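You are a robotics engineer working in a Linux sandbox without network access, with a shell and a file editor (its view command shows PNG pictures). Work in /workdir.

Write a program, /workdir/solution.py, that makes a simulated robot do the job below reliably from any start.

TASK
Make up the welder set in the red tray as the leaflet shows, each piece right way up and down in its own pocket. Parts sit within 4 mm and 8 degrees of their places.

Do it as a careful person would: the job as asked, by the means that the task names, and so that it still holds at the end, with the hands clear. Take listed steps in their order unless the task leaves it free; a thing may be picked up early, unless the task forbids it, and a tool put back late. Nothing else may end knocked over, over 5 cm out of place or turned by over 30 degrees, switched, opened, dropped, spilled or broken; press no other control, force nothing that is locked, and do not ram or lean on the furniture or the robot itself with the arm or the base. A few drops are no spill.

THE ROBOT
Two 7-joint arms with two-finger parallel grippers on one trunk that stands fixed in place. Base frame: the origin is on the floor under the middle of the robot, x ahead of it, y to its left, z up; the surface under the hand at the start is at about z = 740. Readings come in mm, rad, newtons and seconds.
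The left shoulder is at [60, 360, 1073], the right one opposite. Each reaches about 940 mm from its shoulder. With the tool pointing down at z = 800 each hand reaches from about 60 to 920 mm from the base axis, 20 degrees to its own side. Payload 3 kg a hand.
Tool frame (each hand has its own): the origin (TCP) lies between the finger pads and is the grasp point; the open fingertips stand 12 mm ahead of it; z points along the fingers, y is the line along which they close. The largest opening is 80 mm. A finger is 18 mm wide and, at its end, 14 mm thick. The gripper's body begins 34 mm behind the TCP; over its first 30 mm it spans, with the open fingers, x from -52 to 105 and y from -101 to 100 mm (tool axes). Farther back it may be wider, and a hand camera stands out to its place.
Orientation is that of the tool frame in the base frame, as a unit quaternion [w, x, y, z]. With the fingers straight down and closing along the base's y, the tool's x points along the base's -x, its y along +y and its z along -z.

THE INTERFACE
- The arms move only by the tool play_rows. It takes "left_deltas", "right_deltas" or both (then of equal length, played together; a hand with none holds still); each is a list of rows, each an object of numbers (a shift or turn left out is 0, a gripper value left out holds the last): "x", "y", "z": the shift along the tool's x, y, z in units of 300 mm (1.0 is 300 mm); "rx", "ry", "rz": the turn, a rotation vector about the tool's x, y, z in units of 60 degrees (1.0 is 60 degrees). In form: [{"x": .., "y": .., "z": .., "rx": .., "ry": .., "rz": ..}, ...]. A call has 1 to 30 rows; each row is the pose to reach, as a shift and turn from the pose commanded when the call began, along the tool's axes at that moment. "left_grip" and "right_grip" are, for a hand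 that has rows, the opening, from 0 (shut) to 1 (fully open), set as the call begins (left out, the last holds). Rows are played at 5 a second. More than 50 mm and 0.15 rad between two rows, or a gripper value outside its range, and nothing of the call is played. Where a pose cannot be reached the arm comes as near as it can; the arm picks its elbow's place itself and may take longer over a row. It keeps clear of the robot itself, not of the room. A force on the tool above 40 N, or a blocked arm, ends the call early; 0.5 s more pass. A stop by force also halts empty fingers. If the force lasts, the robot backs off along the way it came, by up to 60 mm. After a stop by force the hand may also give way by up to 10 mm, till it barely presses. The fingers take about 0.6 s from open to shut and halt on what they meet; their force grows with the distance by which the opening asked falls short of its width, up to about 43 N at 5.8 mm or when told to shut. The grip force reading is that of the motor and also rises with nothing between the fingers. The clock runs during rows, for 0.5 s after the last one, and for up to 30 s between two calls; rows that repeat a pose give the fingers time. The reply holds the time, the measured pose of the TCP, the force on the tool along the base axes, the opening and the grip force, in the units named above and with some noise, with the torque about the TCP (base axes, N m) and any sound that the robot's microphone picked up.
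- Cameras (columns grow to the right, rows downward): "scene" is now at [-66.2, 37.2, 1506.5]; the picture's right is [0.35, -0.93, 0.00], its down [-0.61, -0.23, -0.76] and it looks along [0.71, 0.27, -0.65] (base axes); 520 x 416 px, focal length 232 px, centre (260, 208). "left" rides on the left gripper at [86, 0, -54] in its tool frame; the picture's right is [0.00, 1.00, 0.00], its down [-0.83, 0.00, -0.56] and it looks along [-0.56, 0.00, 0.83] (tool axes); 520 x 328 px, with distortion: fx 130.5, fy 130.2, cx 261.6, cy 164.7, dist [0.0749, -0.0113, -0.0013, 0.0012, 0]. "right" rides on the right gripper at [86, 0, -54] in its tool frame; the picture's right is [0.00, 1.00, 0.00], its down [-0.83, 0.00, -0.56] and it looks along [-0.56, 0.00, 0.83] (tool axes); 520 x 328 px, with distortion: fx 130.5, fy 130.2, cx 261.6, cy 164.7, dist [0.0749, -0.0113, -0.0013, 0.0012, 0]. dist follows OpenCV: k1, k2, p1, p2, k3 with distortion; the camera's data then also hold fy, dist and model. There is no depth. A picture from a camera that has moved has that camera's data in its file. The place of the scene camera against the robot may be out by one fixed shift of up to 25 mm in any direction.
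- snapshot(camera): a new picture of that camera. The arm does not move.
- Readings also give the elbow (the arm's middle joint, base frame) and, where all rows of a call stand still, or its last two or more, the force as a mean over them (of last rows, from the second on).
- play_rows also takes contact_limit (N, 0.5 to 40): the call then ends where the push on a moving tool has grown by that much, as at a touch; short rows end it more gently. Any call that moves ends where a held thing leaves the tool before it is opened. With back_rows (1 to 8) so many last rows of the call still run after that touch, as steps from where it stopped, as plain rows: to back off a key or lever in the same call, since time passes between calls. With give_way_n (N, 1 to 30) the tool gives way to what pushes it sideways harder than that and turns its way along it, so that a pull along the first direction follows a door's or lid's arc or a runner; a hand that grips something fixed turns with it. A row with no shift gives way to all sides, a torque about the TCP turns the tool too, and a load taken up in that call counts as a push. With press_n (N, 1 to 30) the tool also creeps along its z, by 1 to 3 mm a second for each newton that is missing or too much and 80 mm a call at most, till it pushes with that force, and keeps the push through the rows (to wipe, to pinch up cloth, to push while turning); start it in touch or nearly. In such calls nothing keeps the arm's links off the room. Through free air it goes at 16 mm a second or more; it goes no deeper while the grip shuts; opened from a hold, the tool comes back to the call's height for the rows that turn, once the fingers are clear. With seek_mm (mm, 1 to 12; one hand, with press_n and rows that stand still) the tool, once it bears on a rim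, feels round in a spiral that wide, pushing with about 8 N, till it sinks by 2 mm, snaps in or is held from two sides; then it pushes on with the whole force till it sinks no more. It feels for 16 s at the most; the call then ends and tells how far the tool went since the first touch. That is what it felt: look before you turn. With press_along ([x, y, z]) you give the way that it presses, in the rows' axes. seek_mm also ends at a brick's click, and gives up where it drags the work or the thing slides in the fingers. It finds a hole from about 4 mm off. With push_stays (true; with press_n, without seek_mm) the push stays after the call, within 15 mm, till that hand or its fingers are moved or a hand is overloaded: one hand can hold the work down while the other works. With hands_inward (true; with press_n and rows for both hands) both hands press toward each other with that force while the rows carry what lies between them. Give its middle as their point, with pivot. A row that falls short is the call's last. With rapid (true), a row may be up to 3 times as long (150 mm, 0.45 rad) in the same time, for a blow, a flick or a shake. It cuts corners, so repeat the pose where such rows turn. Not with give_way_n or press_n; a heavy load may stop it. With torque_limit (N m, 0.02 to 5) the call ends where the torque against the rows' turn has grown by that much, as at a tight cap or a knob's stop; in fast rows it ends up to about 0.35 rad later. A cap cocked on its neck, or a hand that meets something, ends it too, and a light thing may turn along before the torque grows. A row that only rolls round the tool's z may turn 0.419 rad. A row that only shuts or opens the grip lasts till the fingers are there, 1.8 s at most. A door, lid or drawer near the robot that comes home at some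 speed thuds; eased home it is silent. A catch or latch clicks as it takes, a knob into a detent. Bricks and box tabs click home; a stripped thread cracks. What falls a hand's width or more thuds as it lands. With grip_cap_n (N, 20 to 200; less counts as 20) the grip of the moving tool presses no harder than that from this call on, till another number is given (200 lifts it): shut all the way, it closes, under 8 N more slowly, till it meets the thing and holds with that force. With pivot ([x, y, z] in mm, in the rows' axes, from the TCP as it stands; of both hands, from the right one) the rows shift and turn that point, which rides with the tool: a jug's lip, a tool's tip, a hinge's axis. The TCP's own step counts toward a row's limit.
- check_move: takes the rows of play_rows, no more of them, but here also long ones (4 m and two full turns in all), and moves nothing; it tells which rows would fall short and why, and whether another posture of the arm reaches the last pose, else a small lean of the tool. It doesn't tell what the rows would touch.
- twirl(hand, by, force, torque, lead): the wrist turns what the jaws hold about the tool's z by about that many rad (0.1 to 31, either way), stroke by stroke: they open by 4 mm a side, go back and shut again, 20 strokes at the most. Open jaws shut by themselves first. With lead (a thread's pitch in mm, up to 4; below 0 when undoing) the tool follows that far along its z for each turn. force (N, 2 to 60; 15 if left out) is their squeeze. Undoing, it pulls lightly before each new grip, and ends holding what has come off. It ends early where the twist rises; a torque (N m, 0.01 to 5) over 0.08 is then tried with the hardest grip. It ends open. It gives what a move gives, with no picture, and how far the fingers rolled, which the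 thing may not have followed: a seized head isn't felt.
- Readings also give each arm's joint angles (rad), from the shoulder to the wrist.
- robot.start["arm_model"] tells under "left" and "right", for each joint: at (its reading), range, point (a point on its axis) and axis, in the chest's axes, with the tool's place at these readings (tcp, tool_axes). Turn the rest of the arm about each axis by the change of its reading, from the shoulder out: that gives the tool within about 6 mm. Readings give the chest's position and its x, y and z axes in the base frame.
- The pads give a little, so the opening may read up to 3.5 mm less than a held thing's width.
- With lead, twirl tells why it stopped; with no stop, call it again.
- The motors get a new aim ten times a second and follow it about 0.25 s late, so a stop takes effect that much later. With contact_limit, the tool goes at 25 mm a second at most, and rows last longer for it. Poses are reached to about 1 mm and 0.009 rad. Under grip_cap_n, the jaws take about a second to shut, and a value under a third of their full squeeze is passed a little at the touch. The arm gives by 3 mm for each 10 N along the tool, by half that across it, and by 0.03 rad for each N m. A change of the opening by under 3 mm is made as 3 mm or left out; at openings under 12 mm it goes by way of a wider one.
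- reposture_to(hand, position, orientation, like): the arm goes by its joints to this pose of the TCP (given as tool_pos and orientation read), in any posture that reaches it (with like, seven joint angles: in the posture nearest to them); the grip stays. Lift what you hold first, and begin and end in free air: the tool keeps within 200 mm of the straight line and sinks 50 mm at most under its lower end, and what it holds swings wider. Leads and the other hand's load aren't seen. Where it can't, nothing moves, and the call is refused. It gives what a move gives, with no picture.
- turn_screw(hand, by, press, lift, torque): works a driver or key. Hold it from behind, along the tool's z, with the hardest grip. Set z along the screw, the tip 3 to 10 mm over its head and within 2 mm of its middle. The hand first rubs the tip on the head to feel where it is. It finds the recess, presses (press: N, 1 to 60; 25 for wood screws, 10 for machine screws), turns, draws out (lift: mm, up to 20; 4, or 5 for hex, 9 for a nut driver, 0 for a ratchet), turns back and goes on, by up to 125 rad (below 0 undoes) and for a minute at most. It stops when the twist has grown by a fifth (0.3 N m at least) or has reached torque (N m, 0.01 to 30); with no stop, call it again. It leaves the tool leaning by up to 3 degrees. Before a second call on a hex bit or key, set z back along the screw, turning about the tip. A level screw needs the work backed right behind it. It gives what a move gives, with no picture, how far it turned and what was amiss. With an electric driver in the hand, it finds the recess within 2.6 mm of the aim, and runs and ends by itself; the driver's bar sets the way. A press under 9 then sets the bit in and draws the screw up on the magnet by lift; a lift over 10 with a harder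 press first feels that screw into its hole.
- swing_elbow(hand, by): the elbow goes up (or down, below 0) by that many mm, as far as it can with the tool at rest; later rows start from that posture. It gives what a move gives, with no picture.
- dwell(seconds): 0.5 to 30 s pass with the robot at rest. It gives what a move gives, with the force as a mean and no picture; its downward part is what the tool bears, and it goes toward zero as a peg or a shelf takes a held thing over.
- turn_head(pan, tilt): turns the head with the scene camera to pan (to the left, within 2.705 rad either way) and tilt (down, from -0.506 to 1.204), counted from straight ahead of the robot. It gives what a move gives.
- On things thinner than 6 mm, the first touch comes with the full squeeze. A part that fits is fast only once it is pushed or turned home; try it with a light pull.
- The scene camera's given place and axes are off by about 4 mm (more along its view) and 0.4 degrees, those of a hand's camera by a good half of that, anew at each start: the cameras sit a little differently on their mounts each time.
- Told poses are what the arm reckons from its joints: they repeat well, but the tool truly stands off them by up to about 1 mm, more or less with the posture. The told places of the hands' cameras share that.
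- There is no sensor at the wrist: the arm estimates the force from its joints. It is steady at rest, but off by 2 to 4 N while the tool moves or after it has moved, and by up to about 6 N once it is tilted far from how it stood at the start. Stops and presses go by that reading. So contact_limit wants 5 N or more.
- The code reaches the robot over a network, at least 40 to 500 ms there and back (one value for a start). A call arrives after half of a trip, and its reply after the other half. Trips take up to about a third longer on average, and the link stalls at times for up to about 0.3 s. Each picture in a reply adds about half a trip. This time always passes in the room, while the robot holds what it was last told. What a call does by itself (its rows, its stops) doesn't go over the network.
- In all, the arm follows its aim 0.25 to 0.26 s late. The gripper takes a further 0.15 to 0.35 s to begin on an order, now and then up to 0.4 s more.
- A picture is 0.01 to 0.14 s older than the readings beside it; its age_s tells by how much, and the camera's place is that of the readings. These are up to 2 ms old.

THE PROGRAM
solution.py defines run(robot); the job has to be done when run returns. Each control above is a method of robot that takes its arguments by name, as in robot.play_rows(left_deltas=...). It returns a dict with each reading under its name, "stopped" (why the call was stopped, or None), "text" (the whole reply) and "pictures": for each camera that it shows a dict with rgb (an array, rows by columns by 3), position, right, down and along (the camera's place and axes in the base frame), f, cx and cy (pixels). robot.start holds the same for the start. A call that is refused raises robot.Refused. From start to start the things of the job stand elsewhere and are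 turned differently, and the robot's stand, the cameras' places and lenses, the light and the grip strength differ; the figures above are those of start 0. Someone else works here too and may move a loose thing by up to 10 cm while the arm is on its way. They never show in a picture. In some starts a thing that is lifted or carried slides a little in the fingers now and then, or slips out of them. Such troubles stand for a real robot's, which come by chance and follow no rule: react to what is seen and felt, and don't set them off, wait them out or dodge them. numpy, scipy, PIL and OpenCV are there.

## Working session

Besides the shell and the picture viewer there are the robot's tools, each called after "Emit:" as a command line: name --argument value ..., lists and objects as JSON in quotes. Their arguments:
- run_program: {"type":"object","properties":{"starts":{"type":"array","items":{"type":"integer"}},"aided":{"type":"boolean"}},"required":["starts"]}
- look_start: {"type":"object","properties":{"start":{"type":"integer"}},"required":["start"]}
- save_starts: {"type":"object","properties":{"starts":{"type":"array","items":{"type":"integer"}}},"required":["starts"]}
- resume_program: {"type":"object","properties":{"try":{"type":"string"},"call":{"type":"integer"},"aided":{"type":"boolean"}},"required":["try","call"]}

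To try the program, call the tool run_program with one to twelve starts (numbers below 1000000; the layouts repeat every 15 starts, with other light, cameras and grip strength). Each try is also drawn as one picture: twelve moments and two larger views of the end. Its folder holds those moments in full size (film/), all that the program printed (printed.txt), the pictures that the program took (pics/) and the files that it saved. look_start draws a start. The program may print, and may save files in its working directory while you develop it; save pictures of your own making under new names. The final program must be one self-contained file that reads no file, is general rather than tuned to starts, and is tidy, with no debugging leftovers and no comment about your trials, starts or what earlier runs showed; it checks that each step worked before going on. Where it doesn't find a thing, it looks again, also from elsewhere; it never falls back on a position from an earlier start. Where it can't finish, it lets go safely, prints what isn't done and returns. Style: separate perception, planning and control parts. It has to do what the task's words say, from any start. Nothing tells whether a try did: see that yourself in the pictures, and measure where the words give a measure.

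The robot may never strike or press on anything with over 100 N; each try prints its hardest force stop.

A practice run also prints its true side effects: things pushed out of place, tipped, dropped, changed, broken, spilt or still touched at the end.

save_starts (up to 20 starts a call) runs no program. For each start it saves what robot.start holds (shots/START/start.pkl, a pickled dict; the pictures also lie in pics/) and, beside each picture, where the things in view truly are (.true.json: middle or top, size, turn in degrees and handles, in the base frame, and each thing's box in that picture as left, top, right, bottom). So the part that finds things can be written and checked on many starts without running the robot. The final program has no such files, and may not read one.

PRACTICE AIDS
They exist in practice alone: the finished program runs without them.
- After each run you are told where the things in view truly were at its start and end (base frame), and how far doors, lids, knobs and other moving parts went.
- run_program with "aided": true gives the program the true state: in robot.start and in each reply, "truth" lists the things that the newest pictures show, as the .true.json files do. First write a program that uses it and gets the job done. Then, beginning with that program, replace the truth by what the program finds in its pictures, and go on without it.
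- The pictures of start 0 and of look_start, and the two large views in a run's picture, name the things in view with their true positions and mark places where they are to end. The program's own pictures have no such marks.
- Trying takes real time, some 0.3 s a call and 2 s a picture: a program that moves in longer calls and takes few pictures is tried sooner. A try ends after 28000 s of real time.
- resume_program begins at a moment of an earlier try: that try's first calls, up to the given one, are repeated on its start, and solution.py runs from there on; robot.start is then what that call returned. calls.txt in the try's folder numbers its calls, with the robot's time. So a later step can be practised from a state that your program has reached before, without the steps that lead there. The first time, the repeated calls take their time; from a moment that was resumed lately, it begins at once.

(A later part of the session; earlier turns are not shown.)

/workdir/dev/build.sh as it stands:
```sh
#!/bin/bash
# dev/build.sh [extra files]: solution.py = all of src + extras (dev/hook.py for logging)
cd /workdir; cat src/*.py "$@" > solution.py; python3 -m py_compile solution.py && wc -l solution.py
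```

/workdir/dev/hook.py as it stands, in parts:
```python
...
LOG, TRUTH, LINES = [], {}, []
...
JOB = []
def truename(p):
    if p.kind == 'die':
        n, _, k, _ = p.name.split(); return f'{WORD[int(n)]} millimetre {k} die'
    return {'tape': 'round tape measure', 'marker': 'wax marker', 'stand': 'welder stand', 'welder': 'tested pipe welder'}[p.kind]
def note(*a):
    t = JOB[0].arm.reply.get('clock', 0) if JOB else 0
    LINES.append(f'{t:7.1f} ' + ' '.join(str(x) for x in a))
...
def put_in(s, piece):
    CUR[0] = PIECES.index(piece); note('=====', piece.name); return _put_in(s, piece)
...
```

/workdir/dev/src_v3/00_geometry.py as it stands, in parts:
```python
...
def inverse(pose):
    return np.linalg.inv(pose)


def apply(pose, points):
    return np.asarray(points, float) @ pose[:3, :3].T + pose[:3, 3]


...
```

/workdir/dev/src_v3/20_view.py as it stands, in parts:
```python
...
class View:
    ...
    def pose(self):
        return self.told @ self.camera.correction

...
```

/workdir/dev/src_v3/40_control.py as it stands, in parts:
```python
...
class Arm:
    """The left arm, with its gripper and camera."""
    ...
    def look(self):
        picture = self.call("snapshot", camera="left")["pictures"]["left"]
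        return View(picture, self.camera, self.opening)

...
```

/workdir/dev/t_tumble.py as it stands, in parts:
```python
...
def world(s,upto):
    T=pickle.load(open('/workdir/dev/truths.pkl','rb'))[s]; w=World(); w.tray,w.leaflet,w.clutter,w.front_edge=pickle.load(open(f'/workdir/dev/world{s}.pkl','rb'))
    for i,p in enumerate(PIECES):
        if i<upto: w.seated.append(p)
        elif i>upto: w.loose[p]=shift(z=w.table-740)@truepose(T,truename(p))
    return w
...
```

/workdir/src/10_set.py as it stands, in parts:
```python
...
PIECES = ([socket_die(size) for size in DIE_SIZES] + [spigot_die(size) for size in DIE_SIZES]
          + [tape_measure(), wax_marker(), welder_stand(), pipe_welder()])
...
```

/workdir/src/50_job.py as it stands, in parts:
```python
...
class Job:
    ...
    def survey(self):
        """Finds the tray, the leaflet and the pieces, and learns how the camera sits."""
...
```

Emit:
run_program --starts '[62,66,68,72]' --aided false

```text
start 62: the program ran to its end; ended at 715 s after 406 calls; force stops 1, the hardest at 40 N; side effects: none; picture: runs/020_start62/film.png
truly, at the start (base frame, mm): moulded set tray middle [485.0, 498.0, 752.0], turned -167.0 degrees; twenty millimetre socket die middle [471.0, 162.0, 754.0], turned 108.0 degrees; twenty millimetre spigot die middle [520.0, 276.0, 755.0], turned -7.0 degrees; twenty-five millimetre socket die middle [377.0, 85.0, 755.0], turned 15.0 degrees; twenty-five millimetre spigot die middle [672.0, 106.0, 756.0], turned 18.0 degrees; thirty-two millimetre socket die middle [369.0, 177.0, 756.0], turned -74.0 degrees; thirty-two millimetre spigot die middle [596.0, 255.0, 757.0], turned -119.0 degrees; forty millimetre socket die middle [692.0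, 188.0, 758.0], turned -30.0 degrees; forty millimetre spigot die middle [562.0, 120.0, 759.0], turned -86.0 degrees; tested pipe welder middle [565.0, 778.0, 768.0], turned -11.0 degrees; welder stand middle [551.0, 963.0, 759.0], turned -42.0 degrees; wax marker middle [675.0, 928.0, 748.0], turned -3.0 degrees; round tape measure middle [303.0, 781.0, 751.0], turned 58.0 degrees; ceramic spacer middle [500.0, 5.0, 752.0], turned -90.0 degrees; ceramic spacer middle [552.0, 5.0, 752.0], turned -90.0 degrees; short spacer middle [605.0, 20.0, 747.0], turned -90.0 degrees
truly, at the end (base frame, mm): moulded set tray middle [485.0, 498.0, 752.0], turned -167.0 degrees; twenty millimetre socket die middle [610.0, 554.0, 766.0], turned 106.0 degrees; twenty millimetre spigot die middle [596.0, 613.0, 769.0], turned -8.0 degrees; twenty-five millimetre socket die middle [556.0, 543.0, 767.0], turned 19.0 degrees; twenty-five millimetre spigot die middle [543.0, 601.0, 770.0], turned 23.0 degrees; thirty-two millimetre socket die middle [497.0, 528.0, 768.0], turned -77.0 degrees; thirty-two millimetre spigot die middle [483.0, 586.0, 771.0], turned -116.0 degrees; forty millimetre socket die middle [427.0, 513.0, 770.0], turned -24.0 degrees; forty millimetre spigot die middle [415.0, 571.0, 773.0], turned -85.0 degrees; tested pipe welder middle [498.0, 439.0, 776.0], turned -167.0 degrees; welder stand middle [362.0, 533.0, 769.0], turned -167.0 degrees; wax marker middle [326.0, 526.0, 765.0], turned 13.0 degrees; round tape measure middle [597.0, 495.0, 765.0], turned 57.0 degrees; leaflet middle [834.0, 503.0, 873.0], turned -90.0 degrees; mounting flange middle [515.0, -555.0, 747.0], turned -90.0 degrees
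25 mm spigot die: something has been moved.
25 mm spigot die: it slipped out of the fingers.
pipe welder: it has slid in the fingers.
pipe welder: it has slid in the fingers.
pipe welder: it slipped out of the fingers.
pipe welder: it has slid in the fingers.
The welder set is made up.

start 66: the program ran to its end; ended at 716 s after 362 calls; force stops 0; side effects: none; picture: runs/020_start66/film.png
truly, at the start (base frame, mm): moulded set tray middle [485.0, 375.0, 752.0], turned 161.0 degrees; twenty millimetre socket die middle [401.0, 129.0, 754.0], turned 33.0 degrees; twenty millimetre spigot die middle [659.0, -18.0, 755.0], turned 123.0 degrees; twenty-five millimetre socket die middle [369.0, 45.0, 755.0], turned 45.0 degrees; twenty-five millimetre spigot die middle [769.0, 96.0, 756.0], turned 147.0 degrees; thirty-two millimetre socket die middle [756.0, -35.0, 756.0], turned -26.0 degrees; thirty-two millimetre spigot die middle [515.0, 146.0, 757.0], turned -49.0 degrees; forty millimetre socket die middle [531.0, 69.0, 758.0], turned -151.0 degrees; forty millimetre spigot die middle [701.0, 97.0, 759.0], turned -171.0 degrees; tested pipe welder middle [548.0, 665.0, 768.0], turned 1.0 degrees; welder stand middle [811.0, 759.0, 759.0], turned -152.0 degrees; wax marker middle [696.0, 791.0, 748.0], turned 0.0 degrees; round tape measure middle [566.0, 796.0, 751.0], turned 96.0 degrees; ceramic spacer middle [500.0, -95.0, 752.0], turned -90.0 degrees; ceramic spacer middle [552.0, -95.0, 752.0], turned -90.0 degrees; short spacer middle [605.0, -80.0, 747.0], turned -90.0 degrees
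truly, at the end (base frame, mm): moulded set tray middle [485.0, 375.0, 752.0], turned 161.0 degrees; twenty millimetre socket die middle [621.0, 357.0, 766.0], turned 33.0 degrees; twenty millimetre spigot die middle [640.0, 412.0, 769.0], turned 129.0 degrees; twenty-five millimetre socket die middle [570.0, 374.0, 767.0], turned 41.0 degrees; twenty-five millimetre spigot die middle [589.0, 431.0, 770.0], turned 141.0 degrees; thirty-two millimetre socket die middle [511.0, 394.0, 768.0], turned 5.0 degrees; thirty-two millimetre spigot die middle [531.0, 452.0, 771.0], turned -43.0 degrees; forty millimetre socket die middle [445.0, 418.0, 770.0], turned -150.0 degrees; forty millimetre spigot die middle [464.0, 473.0, 773.0], turned -179.0 degrees; tested pipe welder middle [465.0, 318.0, 776.0], turned 161.0 degrees; welder stand middle [400.0, 470.0, 769.0], turned 161.0 degrees; wax marker middle [365.0, 483.0, 765.0], turned -19.0 degrees; round tape measure middle [578.0, 314.0, 765.0], turned 97.0 degrees; leaflet middle [844.0, 360.0, 873.0], turned -90.0 degrees; mounting flange middle [515.0, -655.0, 747.0], turned -90.0 degrees; heat shield middle [510.0, -225.0, 747.0], turned -90.0 degrees
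20 mm socket die: it slipped out of the fingers.
pipe welder: it has slid in the fingers.
The welder set is made up.

start 68: the program ran to its end; ended at 658 s after 355 calls; force stops 0; side effects: none; picture: runs/020_start68/film.png
truly, at the start (base frame, mm): moulded set tray middle [654.0, 424.0, 752.0], turned -87.0 degrees; twenty millimetre socket die middle [719.0, 112.0, 754.0], turned -171.0 degrees; twenty millimetre spigot die middle [705.0, 15.0, 755.0], turned 116.0 degrees; twenty-five millimetre socket die middle [574.0, 88.0, 755.0], turned 118.0 degrees; twenty-five millimetre spigot die middle [853.0, 113.0, 756.0], turned 129.0 degrees; thirty-two millimetre socket die middle [565.0, 177.0, 756.0], turned -101.0 degrees; thirty-two millimetre spigot die middle [646.0, 148.0, 757.0], turned -20.0 degrees; forty millimetre socket die middle [372.0, 294.0, 758.0], turned 110.0 degrees; forty millimetre spigot die middle [784.0, 158.0, 759.0], turned 27.0 degrees; tested pipe welder middle [647.0, 668.0, 768.0], turned 2.0 degrees; welder stand middle [629.0, 867.0, 759.0], turned 91.0 degrees; wax marker middle [866.0, 724.0, 748.0], turned -87.0 degrees; round tape measure middle [348.0, 603.0, 751.0], turned 48.0 degrees; ceramic spacer middle [550.0, -45.0, 752.0], turned -90.0 degrees; ceramic spacer middle [602.0, -45.0, 752.0], turned -90.0 degrees; short spacer middle [655.0, -30.0, 747.0], turned -90.0 degrees
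truly, at the end (base frame, mm): moulded set tray middle [654.0, 424.0, 752.0], turned -86.0 degrees; twenty millimetre socket die middle [619.0, 556.0, 766.0], turned -175.0 degrees; twenty millimetre spigot die middle [559.0, 553.0, 769.0], turned 122.0 degrees; twenty-five millimetre socket die middle [622.0, 502.0, 767.0], turned 124.0 degrees; twenty-five millimetre spigot die middle [561.0, 498.0, 770.0], turned 161.0 degrees; thirty-two millimetre socket die middle [626.0, 440.0, 768.0], turned -105.0 degrees; thirty-two millimetre spigot die middle [566.0, 437.0, 771.0], turned -17.0 degrees; forty millimetre socket die middle [630.0, 371.0, 770.0], turned 107.0 degrees; forty millimetre spigot die middle [570.0, 367.0, 773.0], turned 28.0 degrees; tested pipe welder middle [714.0, 428.0, 776.0], turned -86.0 degrees; welder stand middle [599.0, 309.0, 769.0], turned 94.0 degrees; wax marker middle [602.0, 272.0, 765.0], turned -86.0 degrees; round tape measure middle [675.0, 534.0, 765.0], turned 53.0 degrees; leaflet middle [924.0, 420.0, 873.0], turned -90.0 degrees; mounting flange middle [565.0, -605.0, 747.0], turned -90.0 degrees
20 mm spigot die: something has been moved.
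pipe welder: it has slid in the fingers.
The welder set is made up.

start 72: the program ran to its end; ended at 597 s after 332 calls; force stops 0; side effects: none; picture: runs/020_start72/film.png
truly, at the start (base frame, mm): moulded set tray middle [620.0, 366.0, 752.0], turned -93.0 degrees; twenty millimetre socket die middle [806.0, 70.0, 754.0], turned -109.0 degrees; twenty millimetre spigot die middle [423.0, 186.0, 755.0], turned 167.0 degrees; twenty-five millimetre socket die middle [452.0, 16.0, 755.0], turned -80.0 degrees; twenty-five millimetre spigot die middle [694.0, 2.0, 756.0], turned 69.0 degrees; thirty-two millimetre socket die middle [316.0, 279.0, 756.0], turned -125.0 degrees; thirty-two millimetre spigot die middle [481.0, 156.0, 757.0], turned 11.0 degrees; forty millimetre socket die middle [702.0, 112.0, 758.0], turned 46.0 degrees; forty millimetre spigot die middle [597.0, 104.0, 759.0], turned 41.0 degrees; tested pipe welder middle [599.0, 640.0, 768.0], turned 1.0 degrees; welder stand middle [672.0, 866.0, 759.0], turned -93.0 degrees; wax marker middle [774.0, 798.0, 748.0], turned -147.0 degrees; round tape measure middle [607.0, 788.0, 751.0], turned 32.0 degrees; ceramic spacer middle [500.0, -95.0, 752.0], turned -90.0 degrees; ceramic spacer middle [552.0, -95.0, 752.0], turned -90.0 degrees; short spacer middle [605.0, -80.0, 747.0], turned -90.0 degrees
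truly, at the end (base frame, mm): moulded set tray middle [537.0, 384.0, 752.0], turned -93.0 degrees; twenty millimetre socket die middle [517.0, 519.0, 766.0], turned -70.0 degrees; twenty millimetre spigot die middle [457.0, 523.0, 769.0], turned 164.0 degrees; twenty-five millimetre socket die middle [515.0, 464.0, 767.0], turned -72.0 degrees; twenty-five millimetre spigot die middle [454.0, 469.0, 770.0], turned 58.0 degrees; thirty-two millimetre socket die middle [511.0, 403.0, 768.0], turned -146.0 degrees; thirty-two millimetre spigot die middle [451.0, 407.0, 771.0], turned 14.0 degrees; forty millimetre socket die middle [507.0, 333.0, 770.0], turned 40.0 degrees; forty millimetre spigot die middle [446.0, 337.0, 773.0], turned 44.0 degrees; tested pipe welder middle [595.0, 381.0, 776.0], turned -93.0 degrees; welder stand middle [469.0, 276.0, 769.0], turned -93.0 degrees; wax marker middle [467.0, 239.0, 765.0], turned 86.0 degrees; round tape measure middle [572.0, 491.0, 765.0], turned 31.0 degrees; leaflet middle [874.0, 380.0, 873.0], turned -91.0 degrees; mounting flange middle [515.0, -655.0, 747.0], turned -90.0 degrees; heat shield middle [510.0, -225.0, 747.0], turned -90.0 degrees
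20 mm socket die: the tray has been moved.
25 mm spigot die: it slipped out of the fingers.
The welder set is made up.
```

```bash
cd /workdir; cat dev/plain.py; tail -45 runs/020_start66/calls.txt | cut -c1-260
```

```text
"""views of a plain (hookless) run, calibrated on its first ten pictures"""
from lib import *
import json
def plain(run):
    cam=Camera(MOUNT); V=[]
    for f in sorted(glob.glob(f'/workdir/runs/{run}/pics/*_left.png'))[1:]:
        p=json.load(open(f[:-3]+'json')); p['rgb']=cv2.imread(f)[...,::-1]; V.append(mkview(p,cam))
    cam.table_colour=table_colour(V[:7]); w=World()
    w.tray=calibrate(cam,V[:7],find_tray(V[:7],TABLE_Z,0.2)); w.tray=calibrate(cam,V[:10],w.tray)
    return V,w
318 641.9 s swing_elbow
319 642.2 s snapshot
320 645.1 s play_rows
321 645.4 s snapshot
322 647.2 s play_rows
323 648.8 s play_rows
324 650.0 s play_rows
325 651.3 s play_rows
326 652.6 s dwell
327 653.9 s play_rows
328 655.3 s dwell
329 656.5 s play_rows
330 656.8 s snapshot
331 659.2 s play_rows
332 660.9 s play_rows
333 662.5 s play_rows
334 663.8 s dwell
335 665.0 s play_rows
336 666.4 s dwell
337 667.7 s play_rows
338 669.0 s dwell
339 670.3 s play_rows
340 670.6 s snapshot
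341 672.4 s play_rows
342 673.9 s play_rows
343 674.2 s snapshot
344 676.2 s play_rows
345 676.5 s snapshot
346 678.3 s play_rows
347 679.9 s play_rows
348 681.5 s play_rows
349 682.8 s dwell
350 685.4 s play_rows
351 686.7 s dwell
352 688.3 s play_rows
353 689.7 s play_rows
354 690.0 s snapshot
355 694.9 s play_rows
356 695.2 s snapshot
357 701.5 s play_rows
358 701.8 s snapshot
359 708.1 s play_rows
360 709.9 s play_rows
361 710.2 s snapshot
362 716.0 s play_rows
```

```bash
cd /workdir; cat > dev/only.py <<'EOF'


# ---- development only: the welder alone, with a picture after each step of its entry
def do(s):
    s.survey(); s.put_in(PIECES[-1])
Job.do = do
_ease = Arm.ease_to
def ease_to(a, pose):
    r = _ease(a, pose); a.look()
    if JOB[0].load:
        T = TRUTH['moulded set tray']; W = TRUTH[truename(JOB[0].load.piece)]
        note('EASED', r, 'aim-miss', (a.pose[:3, 3] - pose[:3, 3]), 'piece in tray', apply(inverse(JOB[0].world.tray), W['centre']), 'tilt', W['tilt'], 'tray', T['centre'])
    return r
Arm.ease_to = ease_to
_whole = run
def run(robot):
    _whole(robot)
    raise SystemError('development build')
EOF
dev/build.sh dev/hook.py dev/only.py
```

```text
2132 solution.py
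```

Emit:
run_program --starts '[62,66,68,72]' --aided true

```text
start 62: the program crashed; ended at 233 s after 122 calls; force stops 0; side effects: none; picture: runs/021_start62/film.png
truly, at the start (base frame, mm): moulded set tray middle [485.0, 498.0, 752.0], turned -167.0 degrees; twenty millimetre socket die middle [471.0, 162.0, 754.0], turned 108.0 degrees; twenty millimetre spigot die middle [520.0, 276.0, 755.0], turned -7.0 degrees; twenty-five millimetre socket die middle [377.0, 85.0, 755.0], turned 15.0 degrees; twenty-five millimetre spigot die middle [672.0, 106.0, 756.0], turned 18.0 degrees; thirty-two millimetre socket die middle [369.0, 177.0, 756.0], turned -74.0 degrees; thirty-two millimetre spigot die middle [596.0, 255.0, 757.0], turned -119.0 degrees; forty millimetre socket die middle [692.0, 188.0, 758.0], turned -30.0 degrees; forty millimetre spigot die middle [562.0, 120.0, 759.0], turned -86.0 degrees; tested pipe welder middle [565.0, 778.0, 768.0], turned -11.0 degrees; welder stand middle [551.0, 963.0, 759.0], turned -42.0 degrees; wax marker middle [675.0, 928.0, 748.0], turned -3.0 degrees; round tape measure middle [303.0, 781.0, 751.0], turned 58.0 degrees; ceramic spacer middle [500.0, 5.0, 752.0], turned -90.0 degrees; ceramic spacer middle [552.0, 5.0, 752.0], turned -90.0 degrees; short spacer middle [605.0, 20.0, 747.0], turned -90.0 degrees
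truly, at the end (base frame, mm): moulded set tray middle [485.0, 496.0, 752.0], turned -167.0 degrees; twenty millimetre socket die middle [471.0, 162.0, 754.0], turned 108.0 degrees; twenty millimetre spigot die middle [520.0, 276.0, 755.0], turned -7.0 degrees; twenty-five millimetre socket die middle [377.0, 85.0, 755.0], turned 15.0 degrees; twenty-five millimetre spigot die middle [672.0, 106.0, 756.0], turned 18.0 degrees; thirty-two millimetre socket die middle [369.0, 177.0, 756.0], turned -74.0 degrees; thirty-two millimetre spigot die middle [596.0, 255.0, 757.0], turned -119.0 degrees; forty millimetre socket die middle [692.0, 188.0, 758.0], turned -30.0 degrees; forty millimetre spigot die middle [562.0, 120.0, 759.0], turned -86.0 degrees; tested pipe welder middle [498.0, 437.0, 776.0], turned -167.0 degrees; welder stand middle [551.0, 963.0, 759.0], turned -42.0 degrees; wax marker middle [675.0, 928.0, 748.0], turned -3.0 degrees; leaflet middle [834.0, 503.0, 873.0], turned -90.0 degrees; mounting flange middle [515.0, -555.0, 747.0], turned -90.0 degrees
129 pipe welder: it has slid in the fingers.
161 pipe welder: it slipped out of the fingers.
233 Not done: 20 mm socket die, 25 mm socket die, 32 mm socket die, 40 mm socket die, 20 mm spigot die, 25 mm spigot die, 32 mm spigot die, 40 mm spigot die, tape measure, wax marker, welder stand.
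Traceback (most recent call last):
  File "solution.py", line 2132, in run
    raise SystemError('development build')
SystemError: development build

start 66: the program crashed; ended at 268 s after 125 calls; force stops 0; side effects: none; picture: runs/021_start66/film.png
truly, at the start (base frame, mm): moulded set tray middle [485.0, 375.0, 752.0], turned 161.0 degrees; twenty millimetre socket die middle [401.0, 129.0, 754.0], turned 33.0 degrees; twenty millimetre spigot die middle [659.0, -18.0, 755.0], turned 123.0 degrees; twenty-five millimetre socket die middle [369.0, 45.0, 755.0], turned 45.0 degrees; twenty-five millimetre spigot die middle [769.0, 96.0, 756.0], turned 147.0 degrees; thirty-two millimetre socket die middle [756.0, -35.0, 756.0], turned -26.0 degrees; thirty-two millimetre spigot die middle [515.0, 146.0, 757.0], turned -49.0 degrees; forty millimetre socket die middle [531.0, 69.0, 758.0], turned -151.0 degrees; forty millimetre spigot die middle [701.0, 97.0, 759.0], turned -171.0 degrees; tested pipe welder middle [548.0, 665.0, 768.0], turned 1.0 degrees; welder stand middle [811.0, 759.0, 759.0], turned -152.0 degrees; wax marker middle [696.0, 791.0, 748.0], turned 0.0 degrees; round tape measure middle [566.0, 796.0, 751.0], turned 96.0 degrees; ceramic spacer middle [500.0, -95.0, 752.0], turned -90.0 degrees; ceramic spacer middle [552.0, -95.0, 752.0], turned -90.0 degrees; short spacer middle [605.0, -80.0, 747.0], turned -90.0 degrees
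truly, at the end (base frame, mm): moulded set tray middle [484.0, 371.0, 752.0], turned 161.0 degrees; twenty millimetre socket die middle [401.0, 129.0, 754.0], turned 33.0 degrees; twenty millimetre spigot die middle [659.0, -18.0, 755.0], turned 123.0 degrees; twenty-five millimetre socket die middle [369.0, 45.0, 755.0], turned 45.0 degrees; twenty-five millimetre spigot die middle [769.0, 96.0, 756.0], turned 147.0 degrees; thirty-two millimetre socket die middle [756.0, -35.0, 756.0], turned -26.0 degrees; thirty-two millimetre spigot die middle [515.0, 146.0, 757.0], turned -49.0 degrees; forty millimetre socket die middle [531.0, 69.0, 758.0], turned -151.0 degrees; forty millimetre spigot die middle [701.0, 97.0, 759.0], turned -171.0 degrees; tested pipe welder middle [465.0, 314.0, 776.0], turned 160.0 degrees; welder stand middle [811.0, 759.0, 759.0], turned -152.0 degrees; leaflet middle [844.0, 360.0, 873.0], turned -90.0 degrees; mounting flange middle [515.0, -655.0, 747.0], turned -90.0 degrees; heat shield middle [510.0, -225.0, 747.0], turned -90.0 degrees
83 pipe welder: something has been moved.
205 pipe welder: it does not go into its pocket.
268 Not done: 20 mm socket die, 25 mm socket die, 32 mm socket die, 40 mm socket die, 20 mm spigot die, 25 mm spigot die, 32 mm spigot die, 40 mm spigot die, tape measure, wax marker, welder stand.
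Traceback (most recent call last):
  File "solution.py", line 2132, in run
    raise SystemError('development build')
SystemError: development build

start 68: the program crashed; ended at 567 s after 186 calls; force stops 0; side effects: none; picture: runs/021_start68/film.png
truly, at the start (base frame, mm): moulded set tray middle [654.0, 424.0, 752.0], turned -87.0 degrees; twenty millimetre socket die middle [719.0, 112.0, 754.0], turned -171.0 degrees; twenty millimetre spigot die middle [705.0, 15.0, 755.0], turned 116.0 degrees; twenty-five millimetre socket die middle [574.0, 88.0, 755.0], turned 118.0 degrees; twenty-five millimetre spigot die middle [853.0, 113.0, 756.0], turned 129.0 degrees; thirty-two millimetre socket die middle [565.0, 177.0, 756.0], turned -101.0 degrees; thirty-two millimetre spigot die middle [646.0, 148.0, 757.0], turned -20.0 degrees; forty millimetre socket die middle [372.0, 294.0, 758.0], turned 110.0 degrees; forty millimetre spigot die middle [784.0, 158.0, 759.0], turned 27.0 degrees; tested pipe welder middle [647.0, 668.0, 768.0], turned 2.0 degrees; welder stand middle [629.0, 867.0, 759.0], turned 91.0 degrees; wax marker middle [866.0, 724.0, 748.0], turned -87.0 degrees; round tape measure middle [348.0, 603.0, 751.0], turned 48.0 degrees; ceramic spacer middle [550.0, -45.0, 752.0], turned -90.0 degrees; ceramic spacer middle [602.0, -45.0, 752.0], turned -90.0 degrees; short spacer middle [655.0, -30.0, 747.0], turned -90.0 degrees
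truly, at the end (base frame, mm): moulded set tray middle [654.0, 424.0, 752.0], turned -87.0 degrees; twenty millimetre socket die middle [719.0, 112.0, 754.0], turned -171.0 degrees; twenty millimetre spigot die middle [705.0, 15.0, 755.0], turned 116.0 degrees; twenty-five millimetre socket die middle [574.0, 88.0, 755.0], turned 118.0 degrees; twenty-five millimetre spigot die middle [853.0, 113.0, 756.0], turned 129.0 degrees; thirty-two millimetre socket die middle [565.0, 177.0, 756.0], turned -101.0 degrees; thirty-two millimetre spigot die middle [646.0, 148.0, 757.0], turned -20.0 degrees; forty millimetre socket die middle [372.0, 294.0, 758.0], turned 110.0 degrees; forty millimetre spigot die middle [784.0, 158.0, 759.0], turned 27.0 degrees; tested pipe welder middle [713.0, 428.0, 776.0], turned -86.0 degrees; wax marker middle [866.0, 724.0, 748.0], turned -87.0 degrees; leaflet middle [924.0, 420.0, 873.0], turned -90.0 degrees; mounting flange middle [565.0, -605.0, 747.0], turned -90.0 degrees
567 Not done: 20 mm socket die, 25 mm socket die, 32 mm socket die, 40 mm socket die, 20 mm spigot die, 25 mm spigot die, 32 mm spigot die, 40 mm spigot die, tape measure, wax marker, welder stand.
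Traceback (most recent call last):
  File "solution.py", line 2132, in run
    raise SystemError('development build')
SystemError: development build

start 72: the program crashed; ended at 153 s after 63 calls; force stops 0; side effects: none; picture: runs/021_start72/film.png
truly, at the start (base frame, mm): moulded set tray middle [620.0, 366.0, 752.0], turned -93.0 degrees; twenty millimetre socket die middle [806.0, 70.0, 754.0], turned -109.0 degrees; twenty millimetre spigot die middle [423.0, 186.0, 755.0], turned 167.0 degrees; twenty-five millimetre socket die middle [452.0, 16.0, 755.0], turned -80.0 degrees; twenty-five millimetre spigot die middle [694.0, 2.0, 756.0], turned 69.0 degrees; thirty-two millimetre socket die middle [316.0, 279.0, 756.0], turned -125.0 degrees; thirty-two millimetre spigot die middle [481.0, 156.0, 757.0], turned 11.0 degrees; forty millimetre socket die middle [702.0, 112.0, 758.0], turned 46.0 degrees; forty millimetre spigot die middle [597.0, 104.0, 759.0], turned 41.0 degrees; tested pipe welder middle [599.0, 640.0, 768.0], turned 1.0 degrees; welder stand middle [672.0, 866.0, 759.0], turned -93.0 degrees; wax marker middle [774.0, 798.0, 748.0], turned -147.0 degrees; round tape measure middle [607.0, 788.0, 751.0], turned 32.0 degrees; ceramic spacer middle [500.0, -95.0, 752.0], turned -90.0 degrees; ceramic spacer middle [552.0, -95.0, 752.0], turned -90.0 degrees; short spacer middle [605.0, -80.0, 747.0], turned -90.0 degrees
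truly, at the end (base frame, mm): moulded set tray middle [620.0, 366.0, 752.0], turned -93.0 degrees; twenty millimetre socket die middle [806.0, 70.0, 754.0], turned -109.0 degrees; twenty millimetre spigot die middle [423.0, 186.0, 755.0], turned 167.0 degrees; twenty-five millimetre socket die middle [452.0, 16.0, 755.0], turned -80.0 degrees; twenty-five millimetre spigot die middle [694.0, 2.0, 756.0], turned 69.0 degrees; thirty-two millimetre socket die middle [316.0, 279.0, 756.0], turned -125.0 degrees; thirty-two millimetre spigot die middle [481.0, 156.0, 757.0], turned 11.0 degrees; forty millimetre socket die middle [702.0, 112.0, 758.0], turned 46.0 degrees; forty millimetre spigot die middle [597.0, 104.0, 759.0], turned 41.0 degrees; tested pipe welder middle [681.0, 362.0, 776.0], turned -93.0 degrees; welder stand middle [672.0, 866.0, 759.0], turned -93.0 degrees; wax marker middle [774.0, 798.0, 748.0], turned -147.0 degrees; round tape measure middle [607.0, 788.0, 751.0], turned 32.0 degrees; leaflet middle [874.0, 380.0, 873.0], turned -91.0 degrees; mounting flange middle [515.0, -655.0, 747.0], turned -90.0 degrees; heat shield middle [510.0, -225.0, 747.0], turned -90.0 degrees
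88 pipe welder: it slipped out of the fingers.
153 Not done: 20 mm socket die, 25 mm socket die, 32 mm socket die, 40 mm socket die, 20 mm spigot die, 25 mm spigot die, 32 mm spigot die, 40 mm spigot die, tape measure, wax marker, welder stand.
Traceback (most recent call last):
  File "solution.py", line 2132, in run
    raise SystemError('development build')
SystemError: development build
```

```bash
cd /workdir && ls && ls dev src && wc -l src/*.py
```

```text
__pycache__
dev
pics
runs
shots
solution.py
src
start0
v
dev:
ba_tray.py
base.py
base2.py
build.sh
cal.pkl
cam0.py
cases.py
collect.py
e1.py
e2.py
e3.py
e4.py
e5.py
e6.py
e7.py
e8.py
e9.py
ed.py
events.py
held2.py
helderr.py
hook.py
hover.py
inhand.py
inject.py
layouts.py
lib.py
misplace.py
mk.py
mk.sh
mont.py
mount.py
only.py
pairs.py
plain.py
seatcases.py
seats.py
seeks.py
sf1.py
sf2.py
sf3.py
shapefit.py
slips.py
src_v1
src_v2
src_v2b
src_v3
story.sh
t_checks.py
t_find.py
t_hand.py
t_lab.py
t_o.py
t_plan.py
t_seat2.py
t_seat2b.py
t_seated.py
t_slide.py
t_sp.py
t_stray.py
t_tumble.py
t_w.py
tr.sh
truths.pkl
two.sh
world0.pkl
world1.pkl
world10.pkl
world11.pkl
world12.pkl
world13.pkl
world14.pkl
world2.pkl
world3.pkl
world4.pkl
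world5.pkl
world6.pkl
world7.pkl
world8.pkl
world9.pkl

src:
00_geometry.py
10_set.py
20_view.py
25_find.py
26_stray.py
27_check.py
30_plan.py
40_control.py
50_job.py
  112 src/00_geometry.py
  230 src/10_set.py
  314 src/20_view.py
  246 src/25_find.py
  137 src/26_stray.py
   96 src/27_check.py
  371 src/30_plan.py
  157 src/40_control.py
  363 src/50_job.py
 2026 total
```

```bash
cd /workdir && cat src/00_geometry.py src/10_set.py
```

```text
"""Makes up the welder set in its moulded tray, in the leaflet's order.

The left arm does the work, guided by its hand camera; the right arm stands aside.
Lengths are in mm, angles in rad, and poses are 4 x 4 matrices in the base frame.

Parts of this file: geometry, the set, perception, planning, control, the job.
"""

from contextlib import suppress
from dataclasses import dataclass
from functools import cached_property, lru_cache
from itertools import product

import cv2
import numpy as np
from scipy import ndimage
from scipy.optimize import linear_sum_assignment
from scipy.spatial import ConvexHull
from scipy.spatial.transform import Rotation

# ======================================================================================
# Geometry
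# ======================================================================================

DEG = np.pi / 180
TABLE_Z = 740.0


def shift(x=0.0, y=0.0, z=0.0):
    pose = np.eye(4)
    pose[:3, 3] = x, y, z
    return pose


def turn(x=0.0, y=0.0, z=0.0):
    """The turn by a rotation vector."""
    pose = np.eye(4)
    pose[:3, :3] = cv2.Rodrigues(np.array([x, y, z], float))[0]
    return pose


def step(twist):
    """The pose given by three shifts and a rotation vector."""
    return shift(*twist[:3]) @ turn(*twist[3:])


def posed(axes, positions):
    poses = np.tile(np.eye(4), positions.shape[:-1] + (1, 1))
    poses[..., :3, :3], poses[..., :3, 3] = axes, positions
    return poses


def twist_of(pose):
    return np.r_[pose[:3, 3], Rotation.from_matrix(pose[:3, :3]).as_rotvec()]


def inverse(pose):
    return np.linalg.inv(pose)


def apply(pose, points):
    return np.asarray(points, float) @ pose[:3, :3].T + pose[:3, 3]


def on_table(x, y, yaw=0.0):
    return shift(x, y, TABLE_Z) @ turn(z=yaw)


def yaw_of(pose):
    return np.arctan2(pose[1, 0], pose[0, 0])


def tilt_of(pose):
    return np.arccos(np.clip(pose[2, 2], -1, 1))


def wrap(angle):
    return (angle + np.pi) % (2 * np.pi) - np.pi


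def distance(a, b):
    return np.linalg.norm(a[:3, 3] - b[:3, 3])


def angle_between(a, b):
    return np.linalg.norm(twist_of(inverse(a) @ b)[3:])


def circle(radius, z, x=0.0, y=0.0, corners=32):
    angles = (np.arange(corners) + 0.5) * 2 * np.pi / corners
    return np.c_[x + radius * np.cos(angles), y + radius * np.sin(angles), np.full(corners, z)]


def lathe(*profile):
    """The corners of a convex turned body from its (radius, z) pairs."""
    return np.vstack([circle(radius, z) for radius, z in profile])


def box(xs, ys, zs):
    return np.array(list(product(xs, ys, zs)), float)


def pierce(body, origins, directions):
    """How far along each ray it enters a convex body; infinite where it passes by."""
    planes = np.unique(ConvexHull(body).equations.round(6), axis=0)
    rates = directions @ planes[:, :3].T
    rates = np.where(abs(rates) < 1e-9, 1e-9, rates)
    crossings = -(origins @ planes[:, :3].T + planes[:, 3]) / rates
    entry = np.where(rates < 0, crossings, -np.inf).max(axis=1)
    return np.where(entry <= np.where(rates > 0, crossings, np.inf).min(axis=1), entry, np.inf)


# ======================================================================================
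# The set: shapes of the tray, the pieces and the leaflet, and what goes where
# ======================================================================================

# Mixes of the white-balanced red, green and blue; the greatest rises on leaving the colour.
CONTRAST = {
    "dark": [(1.0, 0.0, 0.0), (2.0, -1.3, 0.0)],
    "hole": [(0.0, 1.0, 0.0)],
    "red": [(-1.0, 1.0, 0.0)],
    "green": [(1.0, -1.0, 0.0)],
    "blue": [(1.0, 0.0, -1.0)],
    "yellow": [(0.0, -1.0, 1.0)],
    "light": [(0.0, 0.0, -1.0)],
    "paper": [(1.5, 0.0, -1.5)],
}


@dataclass(eq=False)
class Outline:
    """Convex bodies of one colour whose common silhouette shows as an edge.

    A mark is flat, faces along `facing` and shows from that side only.
    """
    colour: str
    bodies: list
    facing: tuple = None


@dataclass(eq=False)
class Shape:
    """A rigid thing, its origin under its middle. The first outline is the main one."""
    outlines: list
    others: tuple = ()              # bodies that are not looked for
    period: float = 2 * np.pi       # the turn after which it looks the same; 0 if it is round

    @property
    def bodies(self):
        solid = [outline for outline in self.outlines if outline.facing is None]
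        return [body for outline in solid for body in outline.bodies] + list(self.others)

    def bodies_at(self, pose):
        return [apply(pose, body) for body in self.bodies]


@dataclass(eq=False)
class Piece:
    name: str
    kind: str
    shape: Shape
    pocket: tuple       # its middle, in the tray's frame
    depth: float        # of the pocket
    width: float        # between the fingers, which close along its x
    grip: tuple         # the point between the pads
    bite: float         # how far the fingertips reach beyond that point
    top: float          # height of the faces that the pads hold
    leeway: float = 0   # how far along its y the grip may be moved
    ledge: float = 0    # height of a wider part that the fingertips have to stay above

    @property
    def colour(self):
        return self.shape.outlines[0].colour

    @property
    def is_round(self):
        return not self.shape.period

    @cached_property
    def sole(self):
        return self.corners[self.corners[:, 2] < 3, :2]

    @cached_property
    def corners(self):
        return np.vstack(self.shape.bodies)

    @cached_property
    def middle(self):
        return np.array([0, 0, self.shape.outlines[0].bodies[-1][:, 2].max() / 2])

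    @cached_property
    def radius(self):
        return np.hypot(*self.corners.T[:2]).max()


UP, DOWN = (0.0, 0.0, 1.0), (0.0, 0.0, -1.0)
BOLT_HOLE = Outline("hole", [circle(4, 0)], DOWN)
TRAY_TOP = 24.0
DIE_SIZES = {20: (-134, 28), 25: (-80, 30), 32: (-18, 33), 40: (52, 36)}


def socket_die(size):
    x, height = DIE_SIZES[size]
    radius = size / 2 + 6
    cup = lathe((radius - 0.4, 0), (radius, height - 1), (radius - 1, height))
    bore = Outline("hole", [circle(size / 2 + 1, height)], UP)
    shape = Shape([Outline("dark", [cup]), bore, BOLT_HOLE], period=0)
    return Piece(f"{size} mm socket die", "die", shape, (x, -27), 12, 2 * radius, (0, 0, 23), 8,
                 height)


def spigot_die(size):
    x, height = DIE_SIZES[size]
    radius, height = size / 2, height + 2
    flange = lathe((radius + 3, 0), (radius + 3, 8))
    plug = lathe((radius, 8), (radius - 0.4, height - 1), (radius - 1.2, height))
    bore = Outline("hole", [circle(6.7, height)], UP)
    shape = Shape([Outline("dark", [flange, plug]), bore, BOLT_HOLE], period=0)
    return Piece(f"{size} mm spigot die", "die", shape, (x, -87), 10, size, (0, 0, 22), 8, height,
                 ledge=11.5)


def tape_measure():
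    case = lathe((24.7, 0), (26, 2), (26, 20), (25.3, 22))
    shape = Shape([Outline("blue", [case]), Outline("light", [circle(10.3, 22)], UP)], period=0)
    return Piece("tape measure", "tape", shape, (-108, 28), 10, 52, (0, 0, 18), 7, 21)


def wax_marker():
    section = circle(8 / np.cos(np.pi / 8), 0, corners=8)

    def length(*profile):
        return np.array([(x * scale, y, z * scale + 8) for x, z, _ in section
                         for y, scale in profile])

    ends = [length((end * 9.3, 1), (end * 47.3, 1), (end * 49, 0.8)) for end in (-1, 1)]
    shape = Shape([Outline("yellow", ends)], (length((-8, 0.9), (8, 0.9)),), np.pi)
    return Piece("wax marker", "marker", shape, (149, -62), 7, 16, (0, 0, 10), 3.5, 11.3, 30)


def welder_stand():
    horns = [np.array([(side * x, end * y, z) for y in (45.5, 48)
                       for x, z in ((5.6, 22), (19.7, 22), (19.6, 38), (14.2, 38))])
             for side, end in product((-1, 1), repeat=2)]
    trough = box((-19.8, 19.8), (-48, 48), (0, 22.4))
    shape = Shape([Outline("dark", [trough] + horns)], period=np.pi)
    return Piece("welder stand", "stand", shape, (112, -62), 14, 40, (0, 0, 22), 5.5, 22, 28)


def pipe_welder():
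    housing = np.array([(x, y, z) for z in (0.3, 42)
                        for x, y in ((-52.6, -45.7), (-5.5, -46.6), (-5.5, 51.9), (-52.6, 49.5))])
    foot = box((-55.7, -46.5), (-51.9, 0.4), (0.3, 42))
    handle = np.array([(x, y + 24.8, z + 21)
                       for radius, x in ((17.3, -6), (17.3, 108), (13.8, 116.4), (7.8, 120.4))
                       for y, z, _ in circle(radius, 0, corners=16)])
    blade = np.array([(x, 24.6 + side * y, z) for z in (12, 30) for side in (-1, 1)
                      for x, y in ((-144.6, 10), (-142.6, 14.6), (-138, 16.5), (-73, 18.4))])
    screws = [circle(3.7, 42, x, y, 12) for x, y in ((-26, 46.1), (-40.2, -39.9), (-11.2, -40.8))]
    bores = [circle(4, 30, x, 24.6, 12) for x in (-128.8, -102.9)]
    dial = circle(11.6, 43.1, -25.7, -3.6)
    knob = box((-29.5, -22), (-14, 7), (43, 56))
    collar = box((-73, -52), (3, 46), (3, 39))
    grille = box((-61, -55), (-50, 0), (0, 39))
    cord = box((8, 135), (-47, -12), (0, 25))
    lead = box((121, 144.5), (-30, 29), (10, 26))
    shape = Shape([Outline("green", [housing, foot, handle]), Outline("light", [blade]),
                   Outline("hole", screws + bores + [dial], UP)],
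                  (knob, collar, grille, cord, lead))
    return Piece("pipe welder", "welder", shape, (0.7, 59.1), 16, 58.5, (-34, -13, 37.5), 8, 42)


PIECES = ([socket_die(size) for size in DIE_SIZES] + [spigot_die(size) for size in DIE_SIZES]
          + [tape_measure(), wax_marker(), welder_stand(), pipe_welder()])


def pockets():
    """The outline and depth of each pocket; the welder's is made of several."""
    wells = [(circle(np.hypot(*piece.shape.bodies[0].T[:2]).max() + 0.8, TRAY_TOP, *piece.pocket),
              piece.depth) for piece in PIECES if piece.kind in ("die", "tape")]
    return wells + [(box(xs, ys, (TRAY_TOP,)), depth) for xs, ys, depth in (
        ((91.2, 132.8), (-110.7, -13.3), 14), ((139.9, 158.1), (-111.9, -12.1), 7),
        ((-145.0, -60.0), (64.4, 103.6), 16), ((-74.5, -2.9), (57.7, 112.0), 16),
        ((-66.5, -2.9), (6.2, 70.0), 16), ((-10.0, 146.4), (10.6, 103.2), 16))]


POCKETS = pockets()
TRAY = Shape([Outline("red", [np.vstack([circle(6, z, x, y, 12) for x, y, z in
                                         product((-159, 159), (-119, 119), (0, TRAY_TOP))])]),
              Outline("dark", [rim for rim, _ in POCKETS], UP)])
LEAFLET = Shape([Outline("paper", [np.array([(x, y, z) for x in (-210, 210)
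                                             for y, z in ((-96, 0), (57, 265), (96, 0))])])])


def seat(piece, tray):
    """The pose of a piece that is down in its pocket."""
    return tray @ shift(*piece.pocket, TRAY_TOP - piece.depth)


def perches(piece):
    """Poses, from its seat, in which a piece may have caught on its pocket's rim."""
    slopes = {way: piece.depth / np.ptp(piece.sole @ way)
              for way in ((1, 0), (-1, 0), (0, 1), (0, -1))}
    return [shift(z=piece.depth)] + [
        shift(2 * x, 2 * y, piece.depth / 2) @ turn(y * slope, -x * slope)
        for (x, y), slope in slopes.items() if slope < 0.4]


def resting(piece, roll):
    """The pose of a piece that is rolled about its y and touches the level z = 0."""
    way = turn(y=roll)
    return shift(*-apply(way, piece.middle)[:2], -apply(way, piece.corners)[:, 2].min()) @ way


def stands_flat(pose):
    return tilt_of(pose) < 1e-4


def levelled(piece, pose, table):
    """The pose without its tilt if the piece is nearly level, and on a face that it is near."""
    if piece.kind == "marker":
        pose = spun(piece, pose, pose[:3, 1])
    elif piece.is_round:
        pose = spun(piece, pose, np.cross(UP, pose[:3, 2]))
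    if abs(pose[2, 2]) < np.cos(max(2.5 / piece.radius, 2 * DEG)):
        return pose
    rest = resting(piece, 0 if pose[2, 2] > 0 else np.pi)
    x, y, z = apply(pose, piece.middle) - apply(rest, piece.middle)
    z = table if z < table + 4 else table + TRAY_TOP if abs(z - table - TRAY_TOP) < 3.5 else z
    return shift(x, y, z) @ turn(z=yaw_of(pose @ inverse(rest))) @ rest


def spun(piece, pose, axis):
    """The pose, turned about the piece's own axis of symmetry so that its y is along `axis`."""
    if np.linalg.norm(axis) < 1e-6:
        return pose
    y = axis / np.linalg.norm(axis)
    z = pose[:3, 2] if piece.is_round else UP - y * y[2]
    z = z / np.linalg.norm(z)
    return posed(np.c_[np.cross(y, z), y, z], apply(pose, piece.middle)) @ shift(*-piece.middle)
```

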